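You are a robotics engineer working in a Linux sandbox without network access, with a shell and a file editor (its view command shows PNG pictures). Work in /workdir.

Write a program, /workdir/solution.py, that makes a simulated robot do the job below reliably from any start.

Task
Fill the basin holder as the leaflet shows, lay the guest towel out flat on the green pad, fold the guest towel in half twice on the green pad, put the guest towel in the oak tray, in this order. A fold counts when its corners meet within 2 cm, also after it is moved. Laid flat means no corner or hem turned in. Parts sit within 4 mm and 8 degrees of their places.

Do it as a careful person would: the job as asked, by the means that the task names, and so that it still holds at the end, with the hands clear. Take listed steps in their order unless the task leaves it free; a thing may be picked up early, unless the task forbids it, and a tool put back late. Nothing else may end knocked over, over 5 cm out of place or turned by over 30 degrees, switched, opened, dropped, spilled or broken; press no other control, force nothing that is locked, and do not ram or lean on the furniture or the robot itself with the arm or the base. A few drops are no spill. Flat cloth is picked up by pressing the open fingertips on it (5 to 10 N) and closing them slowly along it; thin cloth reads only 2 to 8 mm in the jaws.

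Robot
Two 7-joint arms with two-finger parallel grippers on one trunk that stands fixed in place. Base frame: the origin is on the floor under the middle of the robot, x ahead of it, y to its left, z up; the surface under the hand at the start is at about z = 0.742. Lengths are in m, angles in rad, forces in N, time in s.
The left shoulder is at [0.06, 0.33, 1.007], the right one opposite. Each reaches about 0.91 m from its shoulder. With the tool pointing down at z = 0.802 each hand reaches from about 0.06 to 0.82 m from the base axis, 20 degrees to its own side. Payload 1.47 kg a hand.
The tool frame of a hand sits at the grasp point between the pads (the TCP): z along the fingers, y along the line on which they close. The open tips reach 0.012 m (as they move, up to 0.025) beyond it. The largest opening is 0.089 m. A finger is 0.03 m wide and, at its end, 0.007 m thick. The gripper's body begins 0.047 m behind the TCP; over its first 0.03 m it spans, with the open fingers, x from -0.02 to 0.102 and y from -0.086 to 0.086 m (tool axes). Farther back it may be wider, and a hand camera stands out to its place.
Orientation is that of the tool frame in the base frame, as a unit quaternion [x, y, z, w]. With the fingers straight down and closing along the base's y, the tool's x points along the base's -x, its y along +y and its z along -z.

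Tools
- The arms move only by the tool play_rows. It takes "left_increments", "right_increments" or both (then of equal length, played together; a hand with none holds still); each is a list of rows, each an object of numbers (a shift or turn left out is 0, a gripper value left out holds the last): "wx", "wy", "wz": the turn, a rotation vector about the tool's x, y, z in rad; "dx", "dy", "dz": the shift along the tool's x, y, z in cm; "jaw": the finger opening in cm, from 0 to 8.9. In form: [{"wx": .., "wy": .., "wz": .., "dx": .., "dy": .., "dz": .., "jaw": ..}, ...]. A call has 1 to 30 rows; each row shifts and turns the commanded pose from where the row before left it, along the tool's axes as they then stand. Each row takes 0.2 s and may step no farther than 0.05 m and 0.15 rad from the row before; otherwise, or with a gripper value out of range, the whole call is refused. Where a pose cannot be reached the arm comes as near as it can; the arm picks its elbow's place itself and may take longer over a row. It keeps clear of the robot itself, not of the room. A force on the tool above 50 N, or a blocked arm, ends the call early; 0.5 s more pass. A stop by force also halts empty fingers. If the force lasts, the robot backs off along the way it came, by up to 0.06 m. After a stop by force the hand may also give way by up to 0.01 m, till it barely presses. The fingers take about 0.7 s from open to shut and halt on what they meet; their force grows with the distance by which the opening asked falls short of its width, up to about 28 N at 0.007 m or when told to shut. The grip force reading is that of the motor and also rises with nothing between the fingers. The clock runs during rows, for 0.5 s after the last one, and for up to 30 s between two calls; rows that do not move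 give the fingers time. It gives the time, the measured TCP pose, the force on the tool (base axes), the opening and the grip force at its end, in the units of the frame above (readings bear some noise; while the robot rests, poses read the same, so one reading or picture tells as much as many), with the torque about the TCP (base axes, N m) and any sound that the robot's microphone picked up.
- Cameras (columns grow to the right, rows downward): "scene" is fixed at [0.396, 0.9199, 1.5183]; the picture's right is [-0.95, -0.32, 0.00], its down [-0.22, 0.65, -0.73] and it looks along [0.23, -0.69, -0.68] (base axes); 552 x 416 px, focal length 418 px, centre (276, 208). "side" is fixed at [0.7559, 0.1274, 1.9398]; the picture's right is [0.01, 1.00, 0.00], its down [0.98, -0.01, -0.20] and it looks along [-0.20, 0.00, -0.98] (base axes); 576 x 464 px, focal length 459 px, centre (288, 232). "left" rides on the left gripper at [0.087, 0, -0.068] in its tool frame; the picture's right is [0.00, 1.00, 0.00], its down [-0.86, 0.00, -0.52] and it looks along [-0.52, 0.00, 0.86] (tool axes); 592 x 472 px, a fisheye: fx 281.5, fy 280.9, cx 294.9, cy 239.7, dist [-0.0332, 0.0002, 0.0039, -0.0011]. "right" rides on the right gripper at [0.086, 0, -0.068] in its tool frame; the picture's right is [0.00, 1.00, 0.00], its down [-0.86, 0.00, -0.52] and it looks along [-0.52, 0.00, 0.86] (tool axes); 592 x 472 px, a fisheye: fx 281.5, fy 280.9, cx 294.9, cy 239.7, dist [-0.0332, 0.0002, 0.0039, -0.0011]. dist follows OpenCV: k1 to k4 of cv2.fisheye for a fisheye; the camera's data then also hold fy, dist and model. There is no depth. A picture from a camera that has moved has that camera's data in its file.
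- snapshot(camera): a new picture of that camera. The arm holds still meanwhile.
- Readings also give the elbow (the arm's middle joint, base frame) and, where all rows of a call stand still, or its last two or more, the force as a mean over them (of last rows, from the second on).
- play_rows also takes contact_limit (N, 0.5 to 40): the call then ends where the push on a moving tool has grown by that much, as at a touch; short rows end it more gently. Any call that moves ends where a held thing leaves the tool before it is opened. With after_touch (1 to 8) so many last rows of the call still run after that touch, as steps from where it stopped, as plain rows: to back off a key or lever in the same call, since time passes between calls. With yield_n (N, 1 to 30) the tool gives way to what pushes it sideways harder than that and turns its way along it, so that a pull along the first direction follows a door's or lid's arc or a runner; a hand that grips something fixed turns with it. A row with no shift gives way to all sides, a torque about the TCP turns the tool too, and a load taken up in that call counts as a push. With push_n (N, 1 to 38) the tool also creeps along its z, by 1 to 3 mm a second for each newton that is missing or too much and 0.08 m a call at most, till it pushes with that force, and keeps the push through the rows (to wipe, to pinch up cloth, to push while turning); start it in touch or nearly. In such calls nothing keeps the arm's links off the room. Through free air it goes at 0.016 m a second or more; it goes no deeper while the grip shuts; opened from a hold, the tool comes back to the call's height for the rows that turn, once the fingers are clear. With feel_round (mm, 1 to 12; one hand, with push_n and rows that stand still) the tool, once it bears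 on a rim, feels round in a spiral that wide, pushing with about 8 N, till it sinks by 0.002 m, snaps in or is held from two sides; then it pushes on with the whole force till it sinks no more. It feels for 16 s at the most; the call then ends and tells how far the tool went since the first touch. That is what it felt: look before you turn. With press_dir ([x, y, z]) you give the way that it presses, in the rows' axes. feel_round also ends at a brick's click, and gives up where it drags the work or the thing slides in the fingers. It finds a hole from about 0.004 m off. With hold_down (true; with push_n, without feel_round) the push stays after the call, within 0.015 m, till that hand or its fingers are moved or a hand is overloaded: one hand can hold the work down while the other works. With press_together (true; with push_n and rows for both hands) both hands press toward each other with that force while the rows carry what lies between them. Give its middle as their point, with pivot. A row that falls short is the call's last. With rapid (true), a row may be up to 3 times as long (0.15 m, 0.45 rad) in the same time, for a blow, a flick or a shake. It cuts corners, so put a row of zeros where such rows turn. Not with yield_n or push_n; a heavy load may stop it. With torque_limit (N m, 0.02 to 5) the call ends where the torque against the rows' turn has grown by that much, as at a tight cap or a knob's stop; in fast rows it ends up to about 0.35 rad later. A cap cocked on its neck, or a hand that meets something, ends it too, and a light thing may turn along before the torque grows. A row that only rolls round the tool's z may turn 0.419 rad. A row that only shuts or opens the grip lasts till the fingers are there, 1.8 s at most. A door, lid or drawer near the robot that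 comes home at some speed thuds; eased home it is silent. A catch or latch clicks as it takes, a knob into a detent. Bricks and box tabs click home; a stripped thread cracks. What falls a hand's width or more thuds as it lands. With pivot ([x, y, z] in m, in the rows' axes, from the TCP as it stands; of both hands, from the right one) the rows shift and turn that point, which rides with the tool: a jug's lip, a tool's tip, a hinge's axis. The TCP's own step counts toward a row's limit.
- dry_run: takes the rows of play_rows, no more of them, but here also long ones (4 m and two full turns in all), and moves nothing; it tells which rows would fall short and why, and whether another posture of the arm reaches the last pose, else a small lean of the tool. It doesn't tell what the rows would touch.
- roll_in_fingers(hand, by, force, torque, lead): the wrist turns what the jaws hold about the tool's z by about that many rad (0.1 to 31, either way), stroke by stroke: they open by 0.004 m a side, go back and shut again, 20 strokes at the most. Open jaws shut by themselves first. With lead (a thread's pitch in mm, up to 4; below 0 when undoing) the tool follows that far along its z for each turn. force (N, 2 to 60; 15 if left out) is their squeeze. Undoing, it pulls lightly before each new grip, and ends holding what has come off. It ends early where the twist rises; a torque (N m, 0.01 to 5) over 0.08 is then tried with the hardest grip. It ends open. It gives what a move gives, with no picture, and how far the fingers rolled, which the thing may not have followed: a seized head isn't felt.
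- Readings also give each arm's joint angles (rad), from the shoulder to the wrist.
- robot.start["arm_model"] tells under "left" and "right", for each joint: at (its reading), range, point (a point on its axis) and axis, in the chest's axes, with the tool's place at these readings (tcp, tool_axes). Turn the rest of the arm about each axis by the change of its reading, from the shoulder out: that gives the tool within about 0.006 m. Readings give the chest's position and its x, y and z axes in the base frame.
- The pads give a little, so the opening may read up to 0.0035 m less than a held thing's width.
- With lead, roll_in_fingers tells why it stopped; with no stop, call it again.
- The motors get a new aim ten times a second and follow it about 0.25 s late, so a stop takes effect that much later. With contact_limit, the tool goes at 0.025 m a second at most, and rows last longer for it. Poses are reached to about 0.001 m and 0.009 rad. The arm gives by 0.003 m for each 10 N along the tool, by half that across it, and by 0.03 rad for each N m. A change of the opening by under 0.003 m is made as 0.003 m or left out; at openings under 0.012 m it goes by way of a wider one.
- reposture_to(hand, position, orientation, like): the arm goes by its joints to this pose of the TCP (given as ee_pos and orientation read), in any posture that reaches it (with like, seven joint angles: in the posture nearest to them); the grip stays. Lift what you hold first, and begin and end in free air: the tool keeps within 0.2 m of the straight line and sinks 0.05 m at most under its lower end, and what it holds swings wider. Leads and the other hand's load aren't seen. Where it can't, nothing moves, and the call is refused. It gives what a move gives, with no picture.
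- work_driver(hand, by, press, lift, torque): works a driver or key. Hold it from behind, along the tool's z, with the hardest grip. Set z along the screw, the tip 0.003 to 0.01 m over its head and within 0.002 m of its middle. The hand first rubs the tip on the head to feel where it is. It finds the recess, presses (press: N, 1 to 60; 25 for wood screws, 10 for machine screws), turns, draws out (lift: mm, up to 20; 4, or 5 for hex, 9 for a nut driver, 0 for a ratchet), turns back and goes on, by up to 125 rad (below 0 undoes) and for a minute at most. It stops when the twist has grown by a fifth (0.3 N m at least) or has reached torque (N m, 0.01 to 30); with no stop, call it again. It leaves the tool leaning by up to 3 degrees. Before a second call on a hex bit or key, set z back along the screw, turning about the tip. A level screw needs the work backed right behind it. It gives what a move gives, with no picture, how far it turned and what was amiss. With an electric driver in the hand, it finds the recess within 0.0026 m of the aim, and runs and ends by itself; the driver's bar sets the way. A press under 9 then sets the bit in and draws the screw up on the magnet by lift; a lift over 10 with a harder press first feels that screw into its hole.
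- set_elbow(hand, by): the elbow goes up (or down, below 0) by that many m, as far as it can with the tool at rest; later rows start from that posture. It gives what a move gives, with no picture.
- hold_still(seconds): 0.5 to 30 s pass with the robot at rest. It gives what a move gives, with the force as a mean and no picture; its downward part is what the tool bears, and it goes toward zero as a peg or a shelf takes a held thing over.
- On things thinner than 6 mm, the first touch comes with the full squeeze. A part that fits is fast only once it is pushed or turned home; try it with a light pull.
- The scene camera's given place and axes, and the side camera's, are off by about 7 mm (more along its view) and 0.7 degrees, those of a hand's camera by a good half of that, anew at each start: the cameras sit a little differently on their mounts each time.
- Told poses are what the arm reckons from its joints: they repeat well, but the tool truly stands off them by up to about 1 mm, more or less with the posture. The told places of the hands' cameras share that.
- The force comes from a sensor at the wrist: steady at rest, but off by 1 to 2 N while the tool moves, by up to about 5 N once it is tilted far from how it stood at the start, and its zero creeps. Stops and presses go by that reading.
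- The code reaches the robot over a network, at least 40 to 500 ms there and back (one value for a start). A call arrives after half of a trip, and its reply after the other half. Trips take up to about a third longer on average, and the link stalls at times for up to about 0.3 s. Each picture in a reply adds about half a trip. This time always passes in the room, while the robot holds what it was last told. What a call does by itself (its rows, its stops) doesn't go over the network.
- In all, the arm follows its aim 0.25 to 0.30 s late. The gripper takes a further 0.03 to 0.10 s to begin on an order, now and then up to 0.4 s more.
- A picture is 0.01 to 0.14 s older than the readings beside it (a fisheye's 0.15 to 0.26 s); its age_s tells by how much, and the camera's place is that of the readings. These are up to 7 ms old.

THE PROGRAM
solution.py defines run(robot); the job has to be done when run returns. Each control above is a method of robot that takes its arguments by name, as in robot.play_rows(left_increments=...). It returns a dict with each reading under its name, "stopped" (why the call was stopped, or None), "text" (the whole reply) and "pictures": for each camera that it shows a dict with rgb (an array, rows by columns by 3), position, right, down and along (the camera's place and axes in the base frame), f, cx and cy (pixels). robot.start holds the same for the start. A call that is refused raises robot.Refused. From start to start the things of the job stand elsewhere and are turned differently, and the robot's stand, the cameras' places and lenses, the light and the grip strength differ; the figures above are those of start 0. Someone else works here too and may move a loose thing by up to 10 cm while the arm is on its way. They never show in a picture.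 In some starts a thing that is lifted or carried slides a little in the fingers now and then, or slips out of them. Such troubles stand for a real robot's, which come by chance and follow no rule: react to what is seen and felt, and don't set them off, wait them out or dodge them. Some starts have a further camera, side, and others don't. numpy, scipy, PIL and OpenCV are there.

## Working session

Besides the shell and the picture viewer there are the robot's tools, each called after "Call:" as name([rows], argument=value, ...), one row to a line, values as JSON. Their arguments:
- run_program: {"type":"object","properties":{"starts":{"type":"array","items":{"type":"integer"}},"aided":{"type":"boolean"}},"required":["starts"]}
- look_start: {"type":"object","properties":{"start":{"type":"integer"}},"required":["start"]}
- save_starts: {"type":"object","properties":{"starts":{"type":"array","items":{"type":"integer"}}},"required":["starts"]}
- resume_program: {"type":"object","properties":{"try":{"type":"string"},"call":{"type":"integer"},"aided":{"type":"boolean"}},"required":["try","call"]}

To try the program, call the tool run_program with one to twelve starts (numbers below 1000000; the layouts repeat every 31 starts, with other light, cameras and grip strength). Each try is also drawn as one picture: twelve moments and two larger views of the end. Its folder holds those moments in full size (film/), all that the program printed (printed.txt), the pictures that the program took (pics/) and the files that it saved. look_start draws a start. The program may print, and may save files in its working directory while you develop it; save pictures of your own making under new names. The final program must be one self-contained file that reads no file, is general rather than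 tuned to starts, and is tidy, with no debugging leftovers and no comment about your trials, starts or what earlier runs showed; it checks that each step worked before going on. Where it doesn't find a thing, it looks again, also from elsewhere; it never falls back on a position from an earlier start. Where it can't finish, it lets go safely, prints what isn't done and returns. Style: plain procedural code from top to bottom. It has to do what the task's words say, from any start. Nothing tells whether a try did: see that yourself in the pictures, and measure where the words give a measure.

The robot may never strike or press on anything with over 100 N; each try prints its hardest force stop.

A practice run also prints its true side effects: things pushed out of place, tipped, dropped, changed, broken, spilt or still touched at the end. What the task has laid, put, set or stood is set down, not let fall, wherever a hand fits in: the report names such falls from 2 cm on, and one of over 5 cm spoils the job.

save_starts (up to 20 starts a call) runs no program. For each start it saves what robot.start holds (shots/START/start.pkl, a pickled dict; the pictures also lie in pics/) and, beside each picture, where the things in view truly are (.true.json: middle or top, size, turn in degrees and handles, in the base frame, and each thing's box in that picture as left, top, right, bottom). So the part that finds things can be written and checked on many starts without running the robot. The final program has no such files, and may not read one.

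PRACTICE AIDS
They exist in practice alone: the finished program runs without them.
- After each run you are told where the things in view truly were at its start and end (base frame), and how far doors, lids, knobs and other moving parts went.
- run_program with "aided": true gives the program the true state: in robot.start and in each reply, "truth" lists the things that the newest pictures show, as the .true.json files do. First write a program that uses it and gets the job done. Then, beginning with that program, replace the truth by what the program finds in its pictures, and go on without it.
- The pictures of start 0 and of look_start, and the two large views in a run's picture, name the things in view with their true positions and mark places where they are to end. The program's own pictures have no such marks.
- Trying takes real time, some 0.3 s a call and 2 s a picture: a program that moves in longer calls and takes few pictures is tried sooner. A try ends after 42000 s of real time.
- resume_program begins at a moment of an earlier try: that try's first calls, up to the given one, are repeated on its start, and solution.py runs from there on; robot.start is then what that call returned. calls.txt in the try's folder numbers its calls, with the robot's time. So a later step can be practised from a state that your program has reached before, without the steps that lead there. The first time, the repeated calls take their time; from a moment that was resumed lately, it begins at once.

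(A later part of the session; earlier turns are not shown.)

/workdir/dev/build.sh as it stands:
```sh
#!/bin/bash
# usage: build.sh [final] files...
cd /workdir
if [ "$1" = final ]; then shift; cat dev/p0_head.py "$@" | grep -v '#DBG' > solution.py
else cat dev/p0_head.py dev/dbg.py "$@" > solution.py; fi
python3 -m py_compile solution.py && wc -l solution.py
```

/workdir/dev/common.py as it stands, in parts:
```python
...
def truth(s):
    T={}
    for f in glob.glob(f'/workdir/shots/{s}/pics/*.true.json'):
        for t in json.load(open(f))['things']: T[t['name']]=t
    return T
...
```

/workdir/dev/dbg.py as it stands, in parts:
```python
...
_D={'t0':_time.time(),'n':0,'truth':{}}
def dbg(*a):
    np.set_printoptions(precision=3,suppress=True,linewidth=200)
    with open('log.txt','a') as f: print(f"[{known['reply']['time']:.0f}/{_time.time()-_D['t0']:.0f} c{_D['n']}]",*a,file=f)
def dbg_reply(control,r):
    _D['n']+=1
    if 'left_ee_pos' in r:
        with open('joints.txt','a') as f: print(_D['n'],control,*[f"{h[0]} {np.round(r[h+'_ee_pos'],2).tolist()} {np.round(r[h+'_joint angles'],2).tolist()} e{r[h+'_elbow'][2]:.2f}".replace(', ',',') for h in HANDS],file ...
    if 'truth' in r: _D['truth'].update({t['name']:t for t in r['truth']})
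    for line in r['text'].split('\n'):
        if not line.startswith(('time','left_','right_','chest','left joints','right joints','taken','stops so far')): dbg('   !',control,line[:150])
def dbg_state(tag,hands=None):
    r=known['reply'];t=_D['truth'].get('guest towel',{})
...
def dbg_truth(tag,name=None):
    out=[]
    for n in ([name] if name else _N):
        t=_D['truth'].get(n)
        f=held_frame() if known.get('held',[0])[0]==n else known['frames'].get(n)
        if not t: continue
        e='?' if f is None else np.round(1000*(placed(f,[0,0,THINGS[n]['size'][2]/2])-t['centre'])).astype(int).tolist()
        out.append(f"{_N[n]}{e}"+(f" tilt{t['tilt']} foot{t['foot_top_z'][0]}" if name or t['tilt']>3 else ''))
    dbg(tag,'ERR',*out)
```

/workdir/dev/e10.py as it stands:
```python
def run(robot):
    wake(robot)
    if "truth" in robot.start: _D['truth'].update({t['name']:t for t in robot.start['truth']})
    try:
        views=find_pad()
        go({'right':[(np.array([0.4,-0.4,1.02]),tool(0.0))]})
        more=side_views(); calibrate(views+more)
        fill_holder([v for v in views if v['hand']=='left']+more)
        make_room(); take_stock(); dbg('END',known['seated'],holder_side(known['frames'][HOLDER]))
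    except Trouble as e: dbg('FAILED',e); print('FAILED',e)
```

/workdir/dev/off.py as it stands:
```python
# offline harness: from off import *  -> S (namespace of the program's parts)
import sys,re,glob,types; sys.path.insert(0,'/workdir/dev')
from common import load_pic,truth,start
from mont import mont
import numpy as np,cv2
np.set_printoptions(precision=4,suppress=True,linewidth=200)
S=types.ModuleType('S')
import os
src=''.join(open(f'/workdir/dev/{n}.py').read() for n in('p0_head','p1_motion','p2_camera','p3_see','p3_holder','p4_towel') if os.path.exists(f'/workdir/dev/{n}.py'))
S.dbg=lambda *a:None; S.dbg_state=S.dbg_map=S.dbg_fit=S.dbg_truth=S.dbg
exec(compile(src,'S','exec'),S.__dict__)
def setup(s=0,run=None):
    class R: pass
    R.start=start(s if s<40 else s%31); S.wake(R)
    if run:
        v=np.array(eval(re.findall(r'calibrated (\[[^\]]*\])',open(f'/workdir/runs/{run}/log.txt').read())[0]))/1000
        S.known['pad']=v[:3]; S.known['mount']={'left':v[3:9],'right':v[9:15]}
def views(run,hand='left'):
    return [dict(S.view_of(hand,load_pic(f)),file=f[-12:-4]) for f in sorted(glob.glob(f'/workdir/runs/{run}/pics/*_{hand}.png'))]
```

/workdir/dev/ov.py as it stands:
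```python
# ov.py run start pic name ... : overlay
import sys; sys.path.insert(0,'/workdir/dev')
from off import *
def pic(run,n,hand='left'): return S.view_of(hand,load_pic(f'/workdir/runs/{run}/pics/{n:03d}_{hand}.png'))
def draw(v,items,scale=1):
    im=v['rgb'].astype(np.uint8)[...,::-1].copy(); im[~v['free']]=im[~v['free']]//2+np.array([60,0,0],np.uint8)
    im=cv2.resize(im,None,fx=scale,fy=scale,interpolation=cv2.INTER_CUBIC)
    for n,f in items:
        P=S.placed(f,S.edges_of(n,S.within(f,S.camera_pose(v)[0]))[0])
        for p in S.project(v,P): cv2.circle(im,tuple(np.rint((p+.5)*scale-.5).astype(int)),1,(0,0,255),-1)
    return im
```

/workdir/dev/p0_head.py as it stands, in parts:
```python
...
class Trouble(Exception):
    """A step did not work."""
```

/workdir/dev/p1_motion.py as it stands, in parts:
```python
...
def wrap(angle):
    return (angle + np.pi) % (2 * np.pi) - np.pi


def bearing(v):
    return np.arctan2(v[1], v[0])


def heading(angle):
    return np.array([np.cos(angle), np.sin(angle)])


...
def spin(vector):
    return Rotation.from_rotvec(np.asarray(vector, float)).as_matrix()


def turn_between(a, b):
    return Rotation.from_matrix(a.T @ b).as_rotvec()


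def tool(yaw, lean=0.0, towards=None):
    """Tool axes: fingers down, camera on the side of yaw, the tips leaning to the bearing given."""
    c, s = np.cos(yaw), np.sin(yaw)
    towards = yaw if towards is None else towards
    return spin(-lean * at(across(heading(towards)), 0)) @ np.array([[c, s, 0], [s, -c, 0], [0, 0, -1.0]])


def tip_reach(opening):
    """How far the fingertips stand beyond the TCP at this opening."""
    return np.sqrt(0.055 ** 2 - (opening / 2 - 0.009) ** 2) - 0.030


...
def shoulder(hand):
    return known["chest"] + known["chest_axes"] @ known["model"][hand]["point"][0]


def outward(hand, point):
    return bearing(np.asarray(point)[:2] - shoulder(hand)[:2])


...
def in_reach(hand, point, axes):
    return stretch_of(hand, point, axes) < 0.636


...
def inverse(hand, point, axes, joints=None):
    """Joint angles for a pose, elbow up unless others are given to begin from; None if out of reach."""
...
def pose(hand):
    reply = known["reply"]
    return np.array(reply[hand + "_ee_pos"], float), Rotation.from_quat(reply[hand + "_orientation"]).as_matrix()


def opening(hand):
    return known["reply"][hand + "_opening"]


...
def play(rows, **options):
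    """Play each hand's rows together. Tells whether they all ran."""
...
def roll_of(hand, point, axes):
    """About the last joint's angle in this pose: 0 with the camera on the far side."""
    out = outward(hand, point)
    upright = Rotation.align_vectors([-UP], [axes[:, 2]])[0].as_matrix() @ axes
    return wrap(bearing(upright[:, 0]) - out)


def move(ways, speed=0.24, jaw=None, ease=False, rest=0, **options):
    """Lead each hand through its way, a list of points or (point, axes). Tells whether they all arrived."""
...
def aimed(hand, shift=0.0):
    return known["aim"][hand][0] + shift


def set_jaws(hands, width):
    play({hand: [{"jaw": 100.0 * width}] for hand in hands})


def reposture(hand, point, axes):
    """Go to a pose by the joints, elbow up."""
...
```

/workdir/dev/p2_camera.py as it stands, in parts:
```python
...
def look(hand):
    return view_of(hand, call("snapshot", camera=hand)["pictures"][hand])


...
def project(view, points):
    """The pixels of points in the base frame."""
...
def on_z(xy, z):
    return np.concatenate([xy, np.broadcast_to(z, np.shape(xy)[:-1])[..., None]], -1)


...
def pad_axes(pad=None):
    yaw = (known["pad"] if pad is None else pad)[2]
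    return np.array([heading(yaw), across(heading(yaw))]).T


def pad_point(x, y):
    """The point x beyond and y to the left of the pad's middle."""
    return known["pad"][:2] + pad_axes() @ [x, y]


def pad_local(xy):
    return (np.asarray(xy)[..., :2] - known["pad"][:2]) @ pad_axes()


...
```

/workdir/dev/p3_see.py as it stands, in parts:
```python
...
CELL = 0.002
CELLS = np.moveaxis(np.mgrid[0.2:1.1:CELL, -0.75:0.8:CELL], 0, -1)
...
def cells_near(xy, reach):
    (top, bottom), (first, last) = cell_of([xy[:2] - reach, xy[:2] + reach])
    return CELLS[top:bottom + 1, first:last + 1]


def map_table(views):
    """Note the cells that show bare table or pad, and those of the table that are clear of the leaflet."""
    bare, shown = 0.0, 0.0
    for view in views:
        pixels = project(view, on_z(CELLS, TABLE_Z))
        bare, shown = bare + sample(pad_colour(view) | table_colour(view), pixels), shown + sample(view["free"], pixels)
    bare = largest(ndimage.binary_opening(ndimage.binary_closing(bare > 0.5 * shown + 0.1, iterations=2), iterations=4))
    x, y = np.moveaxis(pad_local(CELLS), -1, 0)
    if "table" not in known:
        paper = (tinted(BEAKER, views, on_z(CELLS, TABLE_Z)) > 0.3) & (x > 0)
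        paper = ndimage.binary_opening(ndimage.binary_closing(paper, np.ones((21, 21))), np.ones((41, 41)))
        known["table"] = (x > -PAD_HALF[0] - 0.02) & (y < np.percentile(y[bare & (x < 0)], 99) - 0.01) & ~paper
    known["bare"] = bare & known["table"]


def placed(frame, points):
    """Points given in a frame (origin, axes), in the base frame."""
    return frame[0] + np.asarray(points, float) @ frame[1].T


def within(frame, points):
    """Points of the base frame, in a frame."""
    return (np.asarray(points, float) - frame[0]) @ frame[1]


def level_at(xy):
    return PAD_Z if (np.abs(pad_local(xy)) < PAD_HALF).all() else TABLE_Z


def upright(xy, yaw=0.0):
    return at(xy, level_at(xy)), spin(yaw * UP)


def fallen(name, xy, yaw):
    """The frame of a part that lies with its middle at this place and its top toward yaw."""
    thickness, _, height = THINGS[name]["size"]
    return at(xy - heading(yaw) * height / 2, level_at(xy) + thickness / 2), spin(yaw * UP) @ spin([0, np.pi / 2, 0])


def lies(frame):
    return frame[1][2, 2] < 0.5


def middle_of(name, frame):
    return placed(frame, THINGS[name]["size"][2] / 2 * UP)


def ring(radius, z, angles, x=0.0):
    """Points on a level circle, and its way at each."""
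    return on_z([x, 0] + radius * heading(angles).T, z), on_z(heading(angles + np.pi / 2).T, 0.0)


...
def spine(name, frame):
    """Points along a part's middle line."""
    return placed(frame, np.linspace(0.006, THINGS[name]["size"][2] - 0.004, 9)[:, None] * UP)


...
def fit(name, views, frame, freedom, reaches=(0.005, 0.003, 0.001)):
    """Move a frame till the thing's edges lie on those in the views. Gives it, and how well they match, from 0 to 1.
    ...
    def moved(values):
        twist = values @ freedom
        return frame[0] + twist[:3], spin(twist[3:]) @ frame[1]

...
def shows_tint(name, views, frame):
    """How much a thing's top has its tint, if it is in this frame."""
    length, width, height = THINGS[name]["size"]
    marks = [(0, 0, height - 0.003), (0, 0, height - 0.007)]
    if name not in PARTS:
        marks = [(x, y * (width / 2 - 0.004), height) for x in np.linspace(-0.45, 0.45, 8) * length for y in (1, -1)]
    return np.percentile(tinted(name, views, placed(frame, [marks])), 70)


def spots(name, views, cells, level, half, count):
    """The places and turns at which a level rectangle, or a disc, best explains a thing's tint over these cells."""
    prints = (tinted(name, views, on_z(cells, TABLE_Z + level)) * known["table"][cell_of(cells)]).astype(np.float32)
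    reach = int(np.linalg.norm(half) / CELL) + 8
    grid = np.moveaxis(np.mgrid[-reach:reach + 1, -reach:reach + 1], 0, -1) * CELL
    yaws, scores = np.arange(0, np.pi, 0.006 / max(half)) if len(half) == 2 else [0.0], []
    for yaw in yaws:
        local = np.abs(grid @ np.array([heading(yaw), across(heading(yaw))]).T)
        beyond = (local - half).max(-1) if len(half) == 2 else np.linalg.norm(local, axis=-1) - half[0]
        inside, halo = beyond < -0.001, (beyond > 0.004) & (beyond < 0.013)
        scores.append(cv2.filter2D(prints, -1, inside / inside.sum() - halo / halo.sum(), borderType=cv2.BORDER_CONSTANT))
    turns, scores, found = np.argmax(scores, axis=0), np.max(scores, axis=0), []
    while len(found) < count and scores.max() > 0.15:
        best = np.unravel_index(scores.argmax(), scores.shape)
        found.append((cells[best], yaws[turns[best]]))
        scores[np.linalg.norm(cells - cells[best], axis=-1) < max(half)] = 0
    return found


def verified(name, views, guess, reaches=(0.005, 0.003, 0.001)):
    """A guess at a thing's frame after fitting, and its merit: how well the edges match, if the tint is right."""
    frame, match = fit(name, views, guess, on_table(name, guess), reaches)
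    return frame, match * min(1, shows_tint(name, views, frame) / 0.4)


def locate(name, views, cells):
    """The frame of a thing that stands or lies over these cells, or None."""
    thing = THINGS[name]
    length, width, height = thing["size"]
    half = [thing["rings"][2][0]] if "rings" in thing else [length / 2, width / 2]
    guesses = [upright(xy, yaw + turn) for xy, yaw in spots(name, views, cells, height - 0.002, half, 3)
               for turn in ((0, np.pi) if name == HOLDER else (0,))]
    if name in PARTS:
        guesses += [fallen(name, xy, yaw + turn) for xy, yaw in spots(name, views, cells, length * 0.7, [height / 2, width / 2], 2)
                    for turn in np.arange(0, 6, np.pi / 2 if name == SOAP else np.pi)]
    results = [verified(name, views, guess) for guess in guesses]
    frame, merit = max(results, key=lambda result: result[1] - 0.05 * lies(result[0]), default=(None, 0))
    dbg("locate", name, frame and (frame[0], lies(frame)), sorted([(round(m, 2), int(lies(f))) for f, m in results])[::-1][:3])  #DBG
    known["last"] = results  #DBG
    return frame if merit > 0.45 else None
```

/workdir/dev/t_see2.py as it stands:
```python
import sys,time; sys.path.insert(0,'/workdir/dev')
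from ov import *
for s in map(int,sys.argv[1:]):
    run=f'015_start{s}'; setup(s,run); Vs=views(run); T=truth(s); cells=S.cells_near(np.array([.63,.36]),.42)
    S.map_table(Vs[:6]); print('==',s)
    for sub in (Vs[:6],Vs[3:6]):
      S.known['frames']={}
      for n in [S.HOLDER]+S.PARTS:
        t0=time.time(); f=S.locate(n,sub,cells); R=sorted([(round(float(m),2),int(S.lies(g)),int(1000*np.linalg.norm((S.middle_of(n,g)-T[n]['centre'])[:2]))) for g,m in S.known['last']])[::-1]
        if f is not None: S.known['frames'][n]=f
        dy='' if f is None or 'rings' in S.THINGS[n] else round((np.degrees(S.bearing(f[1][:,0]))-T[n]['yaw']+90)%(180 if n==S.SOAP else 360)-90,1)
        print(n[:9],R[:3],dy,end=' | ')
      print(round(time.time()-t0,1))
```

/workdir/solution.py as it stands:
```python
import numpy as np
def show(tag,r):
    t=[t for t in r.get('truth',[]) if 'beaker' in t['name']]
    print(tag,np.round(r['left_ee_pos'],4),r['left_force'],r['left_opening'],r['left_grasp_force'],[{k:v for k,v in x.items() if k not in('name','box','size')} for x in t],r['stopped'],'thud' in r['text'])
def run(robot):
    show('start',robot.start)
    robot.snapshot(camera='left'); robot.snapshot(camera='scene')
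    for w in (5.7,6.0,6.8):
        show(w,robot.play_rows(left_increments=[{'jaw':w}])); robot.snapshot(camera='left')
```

View /workdir/v/a.png

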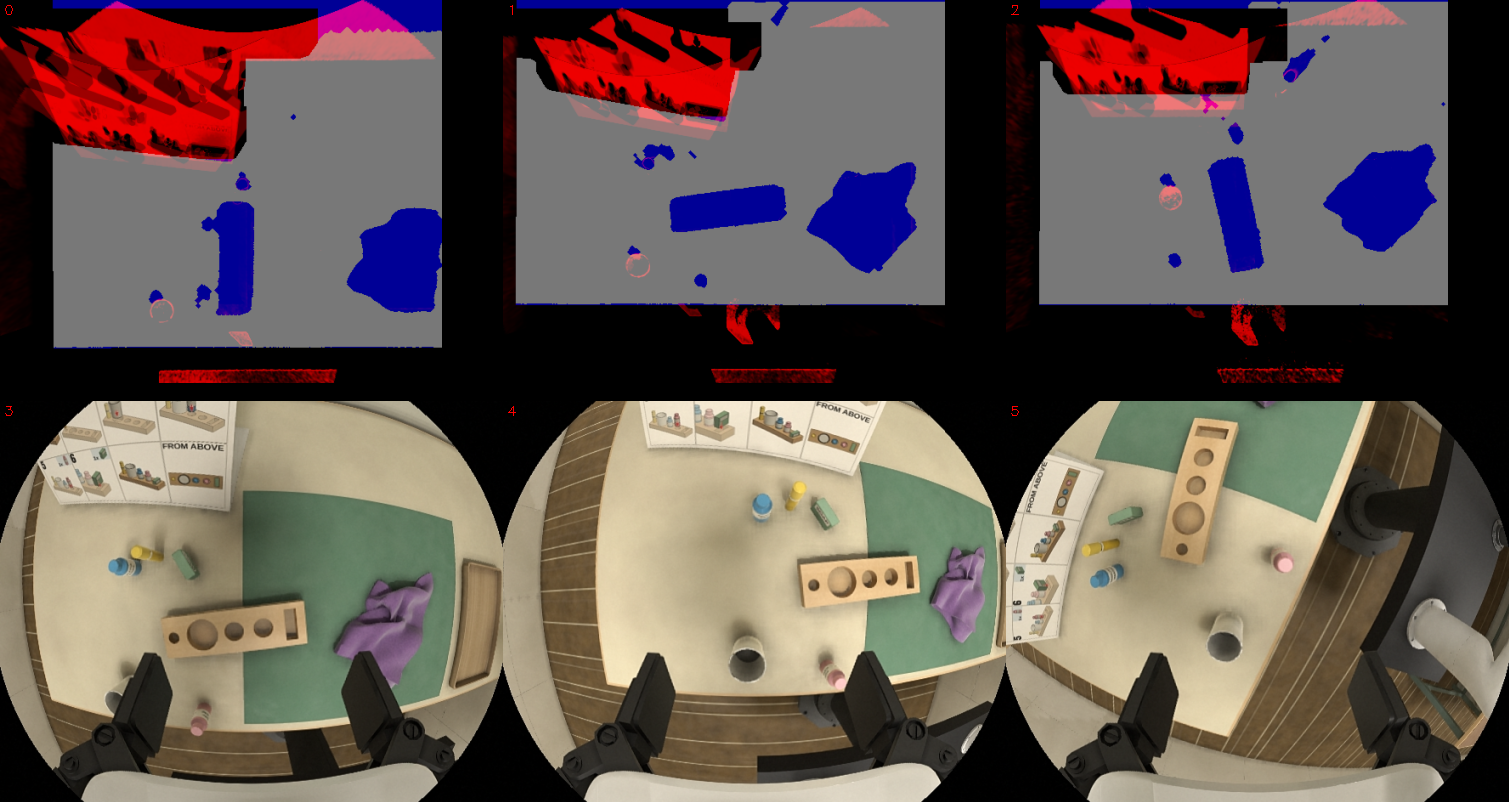

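```bash
cd /workdir/dev; python3 - <<'E'
s=open('p3_see.py').read()
s=s.replace("(x > -PAD_HALF[0] - 0.02) & (y <","(x > -PAD_HALF[0] - 0.02) & (x < 0.42) & (y <")
s=s.replace('''    if name not in PARTS:
        marks =''','''    if name == BEAKER:
        marks = ring(width / 2 - 0.001, height, np.arange(12) * np.pi / 6)[0]
    if name not in PARTS:
        marks =''')
s=s.replace('''        inside, halo = beyond < -0.001, (beyond > 0.004) & (beyond < 0.013)
''','''        inside, halo = beyond < -0.001, (beyond > 0.004) & (beyond < 0.013)
        if name == BEAKER and len(half) == 1:
            inside = np.abs(beyond - 0.001) < 0.0013
''')
s=s.replace('at which a level rectangle, or a disc, best','at which a level rectangle, disc or rim best').replace("spots(name, views, cells, height - 0.002, half, 3)","spots(name, views, cells, height - 0.001, half, 4)")
open('p3_see.py','w').write(s)
E
cat > p3_holder.py <<'E'
# ---------------------------------------------------------------- planning grips

OVER_ALL = TABLE_Z + 0.122  # above every part, in the holder or not
WIDE = 0.088


def hand_points(width):
    """Points on the hand's outside in the tool frame, at this opening."""
    tip, half = tip_reach(width), width / 2
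    fingers = [(x, side * (half + y), tip - back) for x in (-0.016, 0, 0.016) for side in (1, -1)
               for y, back in ((0, 0), (0.008, 0), (0, 0.02), (0.014, 0.02), (0.026, 0.04), (0.041, 0.058))]
    body = [(x, y, -0.047) for x in np.linspace(-0.02, 0.102, 8) for y in np.linspace(-1, 1, 9) * (half + 0.041 if x < 0.03 else 0.05)]
    wrist = [(*(0.048 * heading(angle)), z) for angle in np.arange(12) * np.pi / 6 for z in (-0.08, -0.12, -0.16, -0.2, -0.25)]
    return np.array(fingers + body + wrist)


def clearance(points, but):
    """How far these points keep from all things but the one named."""
    least = 1.0
    for name, frame in known["frames"].items():
        if name != but:
            size, local = np.array(THINGS[name]["size"]), within(frame, points)
            beside = np.abs(local[:, :2]) - size[:2] / 2
            beside = np.hypot(*local[:, :2].T) - size[0] / 2 if "rings" in THINGS[name] else beside.max(1)
            least = min(least, np.maximum(beside, np.abs(local[:, 2] - size[2] / 2) - size[2] / 2).min())
    return least


def best_pose(name, point, yaws, pitch, width, depth, facing=None):
    """The cheapest pose at this pitch that has the point so deep between the pads, and its cost; None if there is none.

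    Poses with the camera turned away from the place facing cost more."""
    best, least = None, np.inf
    for yaw in yaws:
        axes = tool(yaw, pitch)
        tcp = point - depth * axes[:, 2]
        roll = abs(roll_of("left", tcp, axes))
        if roll < 2.85 and in_reach("left", tcp, axes) and in_reach("left", tcp + 0.125 * UP, axes):
            points = placed((tcp, axes), hand_points(width))
            room = clearance(points, name)
            cost = 0.03 * roll + 40 * max(0, 0.012 - room) + 0.5 * abs(pitch)
            cost += 0 if facing is None else max(0, heading(yaw) @ (point - facing)[:2])
            if room > 0.002 and points[:, 2].min() > level_at(point) and cost < least:
                best, least = (tcp, axes), cost
    return best, least


def grip_yaws(name, frame, narrow):
    """The turns of the hand in which it can hold a standing part."""
    if "rings" in THINGS[name]:
        return np.arange(24) * np.pi / 12
    return bearing(frame[1][:, 0]) + narrow * np.pi / 2 + np.array([0, np.pi])


def plan_move(name, goal, tips=False, narrow=False):
    """The poses for taking a part and for standing it in the frame goal, and its width; or None.

    With tips it is held by its top between the fingertips; with narrow, by its narrow way."""
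    thing, frame = THINGS[name], known["frames"][name]
    width = 2 * thing["rings"][2][0] if tips and "rings" in thing else thing["size"][0 if narrow else 1]
    height, depth = (thing["size"][2] - 0.009, 0.016) if tips else (thing["grip"], 0.01)
    ways = [(grip_yaws(name, frame, narrow), pitch, pitch) for pitch in np.r_[0, np.arange(-0.3, 1.2, 0.1)]]
    if lies(frame):
        top, height = bearing(frame[1][:, 2]), min(height, thing["size"][2] - 0.014)
        ways = [([top], pitch, pitch + np.pi / 2) for pitch in (-0.35, -0.5)]
        ways += [([top + np.pi], pitch, pitch - np.pi / 2) for pitch in (0.8, 0.95)]
    best, least = None, np.inf
    for yaws, pitch, last_pitch in ways:
        deep = depth
        if lies(frame):
            deep = max(depth, 0.025 + (0.016 * abs(np.sin(pitch)) + 0.001 - thing["size"][0] / 2) / np.cos(pitch))
        take, cost = best_pose(name, placed(frame, height * UP), yaws, pitch, width + 0.02, deep)
        if cost < least and deep < 0.03:
            leave, more = best_pose(name, placed(goal, height * UP), grip_yaws(name, goal, narrow), last_pitch, width + 0.012, deep,
                                    known["frames"][HOLDER][0])
            if cost + more < least and inverse("left", *leave) is not None:
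                best, least = (take, leave, width), cost + more
    return best


def seat_of(name):
    holder = known["frames"][HOLDER]
    return placed(holder, [THINGS[name]["socket"], 0, SOCKET_FLOOR]), holder[1]


def free_places(name, reach=0.52):
    """Frames of bare places near the holder and at about this reach, the best first."""
    room = ndimage.distance_transform_edt(known["bare"]) * CELL
    for other, frame in known["frames"].items():
        if other != name:
            size = np.array(THINGS[other]["size"])
            room = np.minimum(room, (np.abs(within(frame, on_z(CELLS, TABLE_Z + 0.01)) - size[2] / 2 * UP) - size / 2).max(-1))
    step = np.abs((np.abs(pad_local(CELLS)) - PAD_HALF).max(-1))
    merit = np.minimum(room, 0.08) - 0.1 * np.abs(np.linalg.norm(CELLS - shoulder("left")[:2], axis=-1) - reach)
    merit -= 0.03 * np.linalg.norm(CELLS - known["frames"][HOLDER][0][:2], axis=-1) + (step < 0.04) + (room < 0.04)
    places = []
    while len(places) < 12 and (not places or merit.max() > -0.5):
        xy = CELLS[np.unravel_index(merit.argmax(), merit.shape)]
        places.append(upright(xy, outward("left", xy)))
        merit[np.linalg.norm(CELLS - xy, axis=-1) < 0.05] = -9
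    return places


# ---------------------------------------------------------------- finding the holder and the parts

def hover(point, axes):
    """The pose straight over this one with the whole hand above all parts."""
    return point + UP * max(0.0, OVER_ALL - placed((point, axes), hand_points(0.05))[:, 2].min()), axes


def rise(hands):
    """Lift empty hands above all parts and bring their elbows up."""
    low = {hand: [hover(*known["aim"][hand])] for hand in hands if hover(*known["aim"][hand])[0][2] > aimed(hand)[2] + 0.003}
    if low:
        move(low, speed=0.12)
    for hand in hands:
        if abs(known["reply"][hand + "_joint angles"][2]) > 0.7:
            reposture(hand, *known["aim"][hand])


def side_views(turn=0):
    """Look over the table's left side from three places, other ones at each turn."""
    views = []
    for x, y, yaw, lean in ((0.62, 0.24, 0.0, 0.45), (0.53, 0.47, 0.0, 0.45), (0.45, 0.38, -1.2, 0.2)):
        rise(["left"])
        point = np.array([x, y, 1.06]) + 0.05 * at(heading(2.0 * turn) * (turn > 0), 0)
        go({"left": [(point, tool(yaw + 0.5 * np.sin(2.0 * turn), lean))]}, jaw=WIDE, rest=2)
        views.append(look("left"))
    return views


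def close_view(point, axes):
    """Look at a point from just above all parts, with the fingers wide open."""
    rise(["left"])
    go({"left": [hover(point - 0.08 * axes[:, 2], axes)]}, jaw=WIDE, rest=3)
    return look("left")


def note(name, frame):
    """Keep a thing's frame. With the holder's go those of the parts in it, and the place where it belongs."""
    if name == HOLDER:
        frame = at(frame[0], np.clip(frame[0][2], TABLE_Z, PAD_Z)), frame[1]
        if HOLDER not in known["frames"] or np.linalg.norm(frame[0] - known["frames"][HOLDER][0]) > 0.025:
            known["home"] = frame
    known["frames"][name] = frame
    known["frames"].update({part: seat_of(part) for part in known["seated"]})


def track(name, views, reach=0.2):
    """Bring a thing's frame up to date, seeking it within reach if it has moved. Gives how far it was off, or None."""
    old = known["frames"][name]
    frame, merit = verified(name, views, old, (0.003, 0.002, 0.001))
    dbg("track", name, frame[0] - old[0], round(merit, 2))  #DBG
    if merit < (0.7 if name == HOLDER else 0.5):
        other = locate(name, views, cells_near(old[0], reach))
        if other is not None and verified(name, views, other, (0.001,))[1] > merit + 0.1:
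            frame = other
        elif merit < 0.45:
            return None
    note(name, frame)
    return np.linalg.norm(placed(frame, np.diag(THINGS[name]["size"]) / 2) - placed(old, np.diag(THINGS[name]["size"]) / 2), axis=1).max()


def is_seated(name, views):
    """Whether the views show this part standing at the bottom of its socket."""
    seat = seat_of(name)
    frame, match = fit(name, views, seat, np.diag([0.001, 0.001, 0.004, 0.02, 0.02, 0.02]), (0.003, 0.002, 0.001))
    dbg("seated?", name, frame[0] - seat[0], round(match, 2), round(float(shows_tint(name, views, frame)), 2))  #DBG
    return match > 0.45 and shows_tint(name, views, frame) > 0.25 and frame[0][2] - seat[0][2] < 0.007


def take_stock(views=()):
    """Find the holder and the parts, looking again from elsewhere for those that are missed."""
    cells, views = cells_near(pad_point(0.03, 0.36), 0.43), list(views)
    for turn in range(3):
        views += side_views(turn) if turn or not views else []
        map_table(views)
        if HOLDER not in known["frames"] or track(HOLDER, views, 0.4) is None:
            holder = locate(HOLDER, views, cells)
            if holder is None:
                continue
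            note(HOLDER, holder)
        known["seated"] = [name for name in PARTS if is_seated(name, views)]
        for name in PARTS:
            known["frames"].pop(name, None)
            frame = seat_of(name) if name in known["seated"] else locate(name, views, cells)
            if frame is not None:
                note(name, frame)
        dbg_truth("stock")  #DBG
        if all(name in known["frames"] for name in PARTS):
            return
    if HOLDER not in known["frames"]:
        raise Trouble("the holder was not found")


# ---------------------------------------------------------------- filling the holder

def take_part(name, goal, **way):
    """Look at a part from close by and grip it. Gives the tool axes for standing it in the frame goal."""
    for _ in range(4):
        plan = plan_move(name, goal, **way)
        if plan is None:
            raise Trouble("there is no way to grip the %s" % name)
        (point, axes), leave, width = plan
        dbg("plan", name, [(p[0], round(bearing(p[1][:, 0]), 2), round(np.arcsin(p[1][2, 0]), 2)) for p in plan[:2]])  #DBG
        before, view = known["frames"][name], close_view(point, axes)
        off = track(name, [view])
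        if off is None:
            raise Trouble("the %s is no longer where it was" % name)
        if off < 0.006:
            break
    else:
        raise Trouble("the %s does not stay in its place" % name)
    frame = known["frames"][name]
    point, axes = placed(frame, within(before, point)), frame[1] @ before[1].T @ axes
    go({"left": [hover(point, axes)]}, jaw=width + 0.02, speed=0.12, rest=1)
    go({"left": [at(point, min(aimed("left")[2], point[2] + 0.04))]}, speed=0.1)
    if not move({"left": [point]}, contact_limit=6.0) and aimed("left")[2] > point[2] + 0.004:
        raise Trouble("the fingers met something on their way to the %s" % name)
    set_jaws(["left"], 0.0)
    if abs(opening("left") + 0.001 - width) > 0.005:
        raise Trouble("the fingers missed the %s" % name)
    turn = axes.T @ frame[1]
    known["held"] = dict(name=name, width=width, offset=within(pose("left"), frame[0]) * [1, 0, 1], turn=turn)
    del known["frames"][name]
    look("left"); dbg_truth("gripped %.4f" % opening("left"), name)  #DBG
    return leave[1]


def held_frame(hand_pose=None):
    """The frame of the part in the hand, if that is in this pose."""
    point, axes = hand_pose or pose("left")
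    return point + axes @ known["held"]["offset"], axes @ known["held"]["turn"]


def still_held():
    return "held" in known and abs(opening("left") + 0.001 - known["held"]["width"]) < 0.011


def check_hold(view):
    """Make sure that the part is still in the fingers, and note it if it has slid."""
    name, (point, axes), old = known["held"]["name"], pose("left"), held_frame()
    if not still_held():
        raise Trouble("the %s slipped out of the fingers" % name)
    freedom = np.array([[*(0.002 * axes[:, 0]), 0, 0, 0], [*(0.0005 * axes[:, 1]), 0, 0, 0], [*(0.002 * axes[:, 2]), 0, 0, 0],
                        0.05 * np.r_[np.cross(axes[:, 1], old[0] - point), axes[:, 1]]])
    frame, match = max((fit(name, [view], old, freedom, reaches) for reaches in ((0.002, 0.001), (0.01, 0.005, 0.002, 0.001))), key=lambda result: result[1])
    shift = np.linalg.norm(project(view, spine(name, frame)) - project(view, spine(name, old)), axis=1).max()
    dbg("hold", axes.T @ (frame[0] - old[0]), round(turn_between(old[1], frame[1]) @ old[1].T @ axes[:, 1], 2), round(match, 2), "px", round(shift, 1))  #DBG
    if match > 0.5 and shift > 8:
        known["held"].update(offset=within((point, axes), frame[0]), turn=axes.T @ frame[1])
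    dbg_truth("hold", name)  #DBG


def pose_for(foot, axes):
    """The hand's pose, nearest to these axes, that has the held part upright with its foot at this point."""
    axes = Rotation.align_vectors([UP], [axes @ known["held"]["turn"][:, 2]])[0].as_matrix() @ axes
    return foot - axes @ known["held"]["offset"], axes


def carry_over(xy, axes):
    """Lift the held part no higher than the things on its way ask for, and bring it over this place."""
    name, (point, now) = known["held"]["name"], known["aim"]["left"]
    if lies(held_frame()):
        go({"left": [at(point, OVER_ALL + 0.09)]}, speed=0.1)
        go({"left": [pose_for(at(xy, OVER_ALL + 0.03), axes)]}, speed=0.15, rest=3)
        return
    start = held_frame((point, now))[0]
    end = pose_for(at(xy, start[2]), axes)
    turn = roll_of("left", *end) + outward("left", end[0]) - roll_of("left", point, now) - outward("left", point)
    radius, height = THINGS[name]["size"][1] / 2, THINGS[name]["size"][2]
    outside = np.concatenate([ring(radius, z, np.arange(12) * np.pi / 6)[0] for z in (0, height / 2, height)])
    for z in (TABLE_Z + 0.046, TABLE_Z + 0.065, TABLE_Z + 0.1, OVER_ALL):
        way = [pose_for(at(start[:2] + share * (xy - start[:2]), z), spin(share * turn * UP) @ now) for share in np.linspace(0, 1, 25)]
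        rooms = [clearance(np.r_[placed(stop, hand_points(known["held"]["width"])), placed(held_frame(stop), outside)], name) for stop in way]
        if min(rooms) > min(0.013, 0.9 * rooms[0], 0.9 * rooms[-1]) and min(rooms) > 0.006:
            break
    dbg("carry at", round(z - TABLE_Z, 3), round(min(rooms), 3))  #DBG
    go({"left": [at(point, way[0][0][2])]}, speed=0.07)
    go({"left": way[6:-1:6] + [pose_for(at(xy, z), axes)]}, speed=0.15, ease=True, rest=3)


def lower_till_touch(z, limit):
    """Lower the held part till it bears on something, its foot no farther than to z. Tells whether it does."""
    move({"left": [aimed("left", (z - held_frame()[0][2]) * UP)]}, speed=0.02, contact_limit=limit)
    return "changed by as much" in (known["reply"]["stopped"] or "")


def open_and_rise():
    """Let go of the part that stands in place, and lift the hand off it."""
    set_jaws(["left"], min(WIDE, known.pop("held")["width"] + 0.012))
    go({"left": [aimed("left", 0.025 * UP)]}, speed=0.06)
    rise(["left"])


def set_down(goal, axes):
    """Stand the held part on a free place."""
    carry_over(goal[0][:2], axes)
    check_hold(look("left"))
    go({"left": [pose_for(goal[0] + 0.025 * UP, axes)]}, speed=0.1)
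    if not lower_till_touch(goal[0][2] - 0.012, 3.0) and still_held():
        raise Trouble("the %s found no footing" % known["held"]["name"])
    open_and_rise()


def aim_at_socket(name, axes):
    """Bring the held part's foot just over its socket by sight. The tool axes are given in the holder's frame."""
    for _ in range(4):
        view = look("left")
        check_hold(view)
        known["frames"][name] = held_frame()
        off = track(HOLDER, [view])
        del known["frames"][name]
        if off is None:
            raise Trouble("the holder is no longer where it was")
        seat, holder_axes = seat_of(name)
        if off > 0.008:
            carry_over(seat[:2], holder_axes @ axes)
            continue
        high = held_frame()[0][2] > TABLE_Z + 0.07
        go({"left": [pose_for(at(seat, held_frame()[0][2]), holder_axes @ axes), pose_for(at(seat, TABLE_Z + 0.042), holder_axes @ axes)]},
           speed=0.08, rest=3 if high else 1)
        if not high:
            return
    raise Trouble("the holder does not stay in its place")


def insert(name, axes):
    """Carry the held part over its socket, and push it home."""
    carry_over(seat_of(name)[0][:2], axes)
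    axes = known["frames"][HOLDER][1].T @ axes
    for twist in (0.0, 0.035, -0.035):
        aim_at_socket(name, spin(twist * UP) @ axes)
        floor = seat_of(name)[0][2]
        bears = lower_till_touch(floor - 0.008, 6.0)
        look("left"); dbg_truth("pushed %.4f" % (held_frame()[0][2] - floor), name)  #DBG
        if held_frame()[0][2] > floor + 0.012:
            play({"left": [{"dz": 0.0}] * 10}, push_n=8.0, feel_round=4.0, press_dir=(-pose("left")[1][2]).tolist())
            known["aim"]["left"] = pose("left")
            dbg_truth("felt %.4f" % (held_frame()[0][2] - floor), name)  #DBG
        if floor + 0.002 < held_frame()[0][2] < floor + 0.017:
            bears = lower_till_touch(floor - 0.006, 8.0)
        if not still_held() or bears and held_frame()[0][2] < floor + 0.012:
            open_and_rise()
            return
        go({"left": [aimed("left", (TABLE_Z + 0.046 - held_frame()[0][2]) * UP)]}, speed=0.04, rest=3)
    raise Trouble("the %s does not go into its socket" % name)


def move_aside(name):
    """Stand a part where it can be gripped for its socket: it lies, or it is hemmed in or far away."""
    ways = [dict()] if lies(known["frames"][name]) else [dict(), dict(narrow=True), dict(tips=True), dict(tips=True, narrow=True)]
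    for way in ways:
        for goal in free_places(name, 0.62 if len(ways) == 1 else 0.52):
            if plan_move(name, goal, **way):
                set_down(goal, take_part(name, goal, **way))
                return
    raise Trouble("there is no way to grip the %s" % name)


def put_in_holder(name):
    """One try at bringing a part into its socket, or at least to where it can be gripped for that."""
    if name not in known["frames"]:
        raise Trouble("the %s was not found" % name)
    if lies(known["frames"][name]) or plan_move(name, seat_of(name)) is None:
        move_aside(name)
        take_stock()
        return
    insert(name, take_part(name, seat_of(name)))
    known["seated"].append(name)
    note(name, seat_of(name))
    middle = (seat_of(name)[0] + known["frames"][HOLDER][0]) / 2
    view = close_view(middle + 0.05 * UP, known["aim"]["left"][1])
    dbg_truth("released", name)  #DBG
    if track(HOLDER, [view]) is None or not is_seated(name, [view]):
        raise Trouble("the %s is not seen in its socket" % name)


def free_the_hand():
    """After a mishap: set down what the left hand still holds, or else open it and lift it."""
    known["aim"]["left"] = pose("left")
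    if still_held():
        goal = free_places(known["held"]["name"])[0]
        pitch = np.arcsin(pose_for(goal[0], known["aim"]["left"][1])[1][2, 0])
        set_down(goal, tool(outward("left", goal[0]), pitch))
    else:
        known.pop("held", None)
        set_jaws(["left"], min(WIDE, opening("left") + 0.012))
    rise(["left"])


def fill_holder(views):
    take_stock(views)
    for _ in range(16):
        missing = [name for name in PARTS if name not in known["seated"]]
        if not missing:
            return
        try:
            put_in_holder(missing[0])
        except Trouble as trouble:
            print("Trying again, as", trouble)
            dbg("TROUBLE", trouble)  #DBG
            free_the_hand()
            take_stock()
    if len(known["seated"]) < len(PARTS):
        raise Trouble("not all parts could be put in the holder")


def holder_side(frame):
    """How far to the left of the pad's middle the holder begins."""
    length, width, _ = THINGS[HOLDER]["size"]
    return pad_local(placed(frame, [(a * length / 2, b * width / 2, 0) for a in (1, -1) for b in (1, -1)]))[:, 1].min()


def make_room():
    """If the holder stands on the pad, slide it aside by its end, no farther than it may be off its place."""
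    frame, home = known["frames"][HOLDER], known["home"]
    if holder_side(frame) > 0.245:
        return
    goals = [(at(home[0][:2] + shift * pad_axes()[:, 1], frame[0][2]), spin(turn * UP) @ home[1])
             for shift in np.arange(0.0, 0.0421, 0.007) for turn in np.linspace(-0.36, 0.36, 13)]
    goal = max(goals, key=lambda goal: min(holder_side(goal), 0.26) - 0.02 * np.linalg.norm(turn_between(frame[1], goal[1]))
               - 0.1 * np.linalg.norm(goal[0] - frame[0]))
    yaws = bearing(frame[1][:, 0]) + np.array([0, np.pi])
    del known["frames"][SOAP]
    grip, _ = min((best_pose(HOLDER, placed(frame, [0.108, 0, 0.027]), yaws, pitch, WIDE, 0.002) for pitch in np.arange(-0.3, 0.8, 0.1)),
                  key=lambda result: result[1])
    note(HOLDER, frame)
    dbg("nudge", holder_side(frame), holder_side(goal), grip)  #DBG
    if grip is None:
        return
    if (track(HOLDER, [close_view(*grip)]) or 1.0) > 0.004:
        raise Trouble("the holder has moved")
    go({"left": [hover(*grip), grip[0] + 0.04 * UP]}, speed=0.1)
    go({"left": [grip[0]]}, contact_limit=6.0)
    set_jaws(["left"], 0.0)
    if abs(opening("left") - THINGS[HOLDER]["size"][1]) < 0.005:
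        move({"left": [(placed(goal, within(frame, grip[0])) + 0.001 * UP, goal[1] @ frame[1].T @ grip[1])]}, speed=0.02, contact_limit=20.0)
        known["frames"][HOLDER] = placed(pose("left"), within(grip, frame[0])), spin(wrap(bearing(pose("left")[1][:, 0]) - bearing(grip[1][:, 0])) * UP) @ frame[1]
    set_jaws(["left"], WIDE)
    rise(["left"])
    dbg_truth("nudged", HOLDER)  #DBG


E
python3 - <<'E'
s=open('dbg.py').read()
s=s.replace("""    if 'truth' in r: _D['truth'].update({t['name']:t for t in r['truth']})
""","""    if 'truth' in r: _D['truth'].update({t['name']:t for t in r['truth']})
    if control=='snapshot':
        with open('snaps.txt','a') as f: print(repr(dict(n=_D['n'],pose={h:[x.tolist() for x in pose(h)] for h in HANDS},open={h:opening(h) for h in HANDS},truth=[{k:v for k,v in t.items() if k not in('box','size')} for t in r.get('truth',[])],held={k:np.asarray(v).tolist() for k,v in known.get('held',{}).items()},frames={k:[x.tolist() for x in v] for k,v in known['frames'].items()},seated=known['seated'])),file=f)
""")
s=s.replace("""held_frame() if known.get('held',[0])[0]==n else""","""held_frame() if known.get('held',{}).get('name')==n else""")
s=s.replace("""if name or t['tilt']>3 else ''))""","""if name or t['tilt']>3 else '')+(f" yaw{(np.degrees(bearing(f[1][:,0]))-t['yaw']+90)%180-90:.1f}" if f is not None and n in(SOAP,HOLDER) else ''))""")
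open('dbg.py','w').write(s)
E
cat t_plan.py; cd ..; python3 dev/t_see2.py 25 30 9 2>&1 | grep -o 'tooth bea[^|]*'
```

```text
import sys,time; sys.path.insert(0,'dev')
from off import *
for s in range(31):
    setup(s); T={**(truth(s+31) if s<9 else {}),**truth(s)}; K=S.known
    pad=T['green pad']['top'] if 'green pad' in T else (np.array(T['oak tray']['centre'])+[.04,.39,0] if 'oak tray' in T else np.array(T['guest towel']['centre'])+[.04,.05,0])
    K['pad']=np.array([pad[0],pad[1],0.]); K['bare']=np.ones(S.CELLS.shape[:2],bool)
    for n in S.PARTS+[S.HOLDER]:
        if n in T: K['frames'][n]=S.upright(T[n]['centre'],np.radians(T[n]['yaw']))
    out=[]
    for n in S.PARTS:
        if n in K['frames']:
            p=S.plan_move(n,S.seat_of(n))
            if p is None:
                g=S.free_place(n); ws=[w for w in(dict(),dict(narrow=True),dict(tips=True),dict(tips=True,narrow=True)) if S.plan_move(n,g,**w)]
                K['frames'][n]=g; out.append(f'RELOC{ws[:1]}{S.plan_move(n,S.seat_of(n)) is not None}')
            else:
                room=[S.clearance(S.placed(q,S.hand_points(p[2]+w)),n) for q,w in zip(p[:2],(.02,.012))]
                out.append('%.1f/%d/%d'%(np.arcsin(p[0][1][2,0]),min(99,room[0]*1000),room[1]*1000))
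        else: out.append('-')
        K['seated'].append(n); S.note_holder(K['frames'][S.HOLDER])
    f=K['frames'][S.HOLDER]; del K['frames'][S.SOAP]
    g,c=min((S.best_pose(S.HOLDER,S.placed(f,[.108,0,.027]),S.bearing(f[1][:,0])+np.array([0,np.pi]),p,.088,.002) for p in np.arange(-.3,.8,.1)),key=lambda r:r[1])
    print(s,*out,'| side %.2f'%S.holder_side(f),g and '%.1f %.2f'%(np.arcsin(g[1][2,0]),c))
tooth bea [(0.71, 0, 1), (0.26, 1, 368), (0.25, 0, 351)]  
tooth bea [(0.7, 0, 1), (0.28, 0, 199), (0.25, 1, 33)]  
tooth bea [(0.84, 0, 0), (0.26, 0, 370), (0.25, 0, 339)]  
tooth bea [(0.93, 0, 0), (0.37, 1, 383), (0.32, 1, 381)]  
tooth bea [(0.75, 0, 1), (0.36, 1, 47), (0.34, 1, 45)]  
tooth bea [(0.71, 0, 1), (0.33, 0, 324), (0.28, 1, 38)]  
```

```bash
cd /workdir; sed -i 's/S.free_place(n)/S.free_places(n)[0]/; s/S.note_holder(K/S.note(S.HOLDER,K/' dev/t_plan.py; python3 dev/t_plan.py 2>&1 | grep -e RELOC -e None -e Error; python3 - <<'E'
import sys,time; sys.path.insert(0,'/workdir/dev')
from ov import *
run='015_start29'; setup(29,run); Vs=views(run); S.map_table(Vs[:6]); K=S.known
for sub in (Vs[11:14],Vs[14:17],Vs[17:20]):
    K['frames']={}
    f=S.locate(S.BEAKER,sub,S.cells_near(np.array([.63,.36]),.42)); print([(S.middle_of(S.BEAKER,g),round(S.bearing(g[1][:,2]),2),round(m,2)) for g,m in K['last'] if m>.4])
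# lying plans
setup(29,run); S.map_table(Vs[:6])
T=truth(29)
for n in S.PARTS+[S.HOLDER]: K['frames'][n]=S.upright(np.array(T[n]['centre'][:2]),np.radians(T[n]['yaw']))
for n in S.PARTS:
  if n=='hand cream bottle': continue
  old=K['frames'][n]
  for xy in ((.45,.58),(.62,.55),(.72,.48),(.62,.05)):
    o=''
    t0=time.time()
    for yaw in np.arange(12)*np.pi/6:
        K['frames'][n]=S.fallen(n,np.array(xy),yaw)
        p=next((p for g in S.free_places(n,.62)[:3] if (p:=S.plan_move(n,g))),None)
        o+=' --' if p is None else ' %+.1f'%np.arcsin(p[0][1][2,0])
    print(n[:8],xy,o,round(time.time()-t0))
  K['frames'][n]=old
E
```

```text
13 0.1/27/32 0.3/67/27 0.1/45/10 0.0/12/15 RELOC[{}]True | side 0.28 0.6 0.30
18 0.2/18/31 0.0/54/18 RELOC[{'tips': True}]True 0.0/65/15 RELOC[{}]True | side 0.24 0.0 0.01
25 0.0/26/21 0.0/26/19 0.0/28/14 0.0/14/15 RELOC[{}]True | side 0.31 0.0 0.00
26 0.0/26/34 0.0/16/18 0.1/48/13 0.0/13/14 RELOC[{'narrow': True}]True | side 0.26 0.0 0.01
[(array([0.6529, 0.4661, 0.768 ]), np.float64(0.5), np.float64(0.89)), (array([0.6546, 0.467 , 0.768 ]), np.float64(-2.65), np.float64(0.71))]
[(array([0.653 , 0.4663, 0.768 ]), np.float64(0.5), np.float64(0.89)), (array([0.6547, 0.4673, 0.768 ]), np.float64(-2.64), np.float64(0.72))]
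[(array([0.6528, 0.4663, 0.768 ]), np.float64(0.5), np.float64(0.92)), (array([0.6547, 0.4672, 0.768 ]), np.float64(-2.67), np.float64(0.73))]
toothbru (0.45, 0.58)  -0.5 -0.3 -0.5 -0.5 -0.5 +0.8 +0.8 +0.8 +0.8 -- +0.8 -0.5 2
toothbru (0.62, 0.55)  -- -- -0.3 -0.5 -0.5 +0.8 +0.8 +0.8 -- -- -0.5 -0.3 2
toothbru (0.72, 0.48)  -- -- -- -- -0.5 +0.8 +0.8 -0.3 +0.8 -0.5 -- -- 2
toothbru (0.62, 0.05)  -- -0.3 -0.5 +0.8 +0.8 +0.8 +0.8 +0.8 -0.5 -0.3 -- -- 2
tooth be (0.45, 0.58)  -0.5 -0.5 -0.5 -0.5 -0.5 +0.8 +0.8 +0.8 +0.8 -- +0.8 -0.5 2
tooth be (0.62, 0.55)  -- -- -0.3 -0.5 -0.5 +0.8 +0.8 +0.8 +0.8 -0.5 -0.5 -0.3 2
tooth be (0.72, 0.48)  -- -- -- -- -0.5 +0.8 +0.8 +0.8 +0.9 +0.8 -- -- 2
tooth be (0.62, 0.05)  -- -0.3 -0.5 +0.8 +0.8 +0.8 +0.8 +0.8 -0.5 -0.3 -- -- 2
mouthwas (0.45, 0.58)  -0.5 -0.3 -0.5 -0.5 -0.5 +0.8 +0.8 +0.8 +0.8 -- +0.8 -0.5 2
mouthwas (0.62, 0.55)  -- -- -0.3 -0.5 -0.5 +0.8 +0.8 +0.8 -- +0.8 -0.5 -0.3 2
mouthwas (0.72, 0.48)  -- -- -- -- -0.5 +0.8 +0.8 -0.5 +0.9 +0.8 -- -- 2
mouthwas (0.62, 0.05)  -- -0.3 -0.5 +0.8 +0.8 +0.8 +0.8 +0.8 -0.5 -0.3 -- -- 2
wrapped  (0.45, 0.58)  -0.5 -0.5 -0.5 -0.5 -0.5 -0.5 -0.5 -- -0.5 -- -- -0.5 2
wrapped  (0.62, 0.55)  -- -- -0.3 -0.5 -0.5 -0.5 -0.5 -- -- -- -0.5 -0.3 2
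wrapped  (0.72, 0.48)  -- -- -- -- -0.5 -0.5 -- -0.5 -- -0.5 -- -- 2
wrapped  (0.62, 0.05)  -- -0.3 -0.5 -0.5 -0.5 -- -0.5 -0.5 -0.5 -0.3 -- -- 2
```

```bash
cd /workdir; dev/build.sh dev/p1_motion.py dev/p2_camera.py dev/p3_see.py dev/p3_holder.py dev/e10.py
```

```text
1225 solution.py
```

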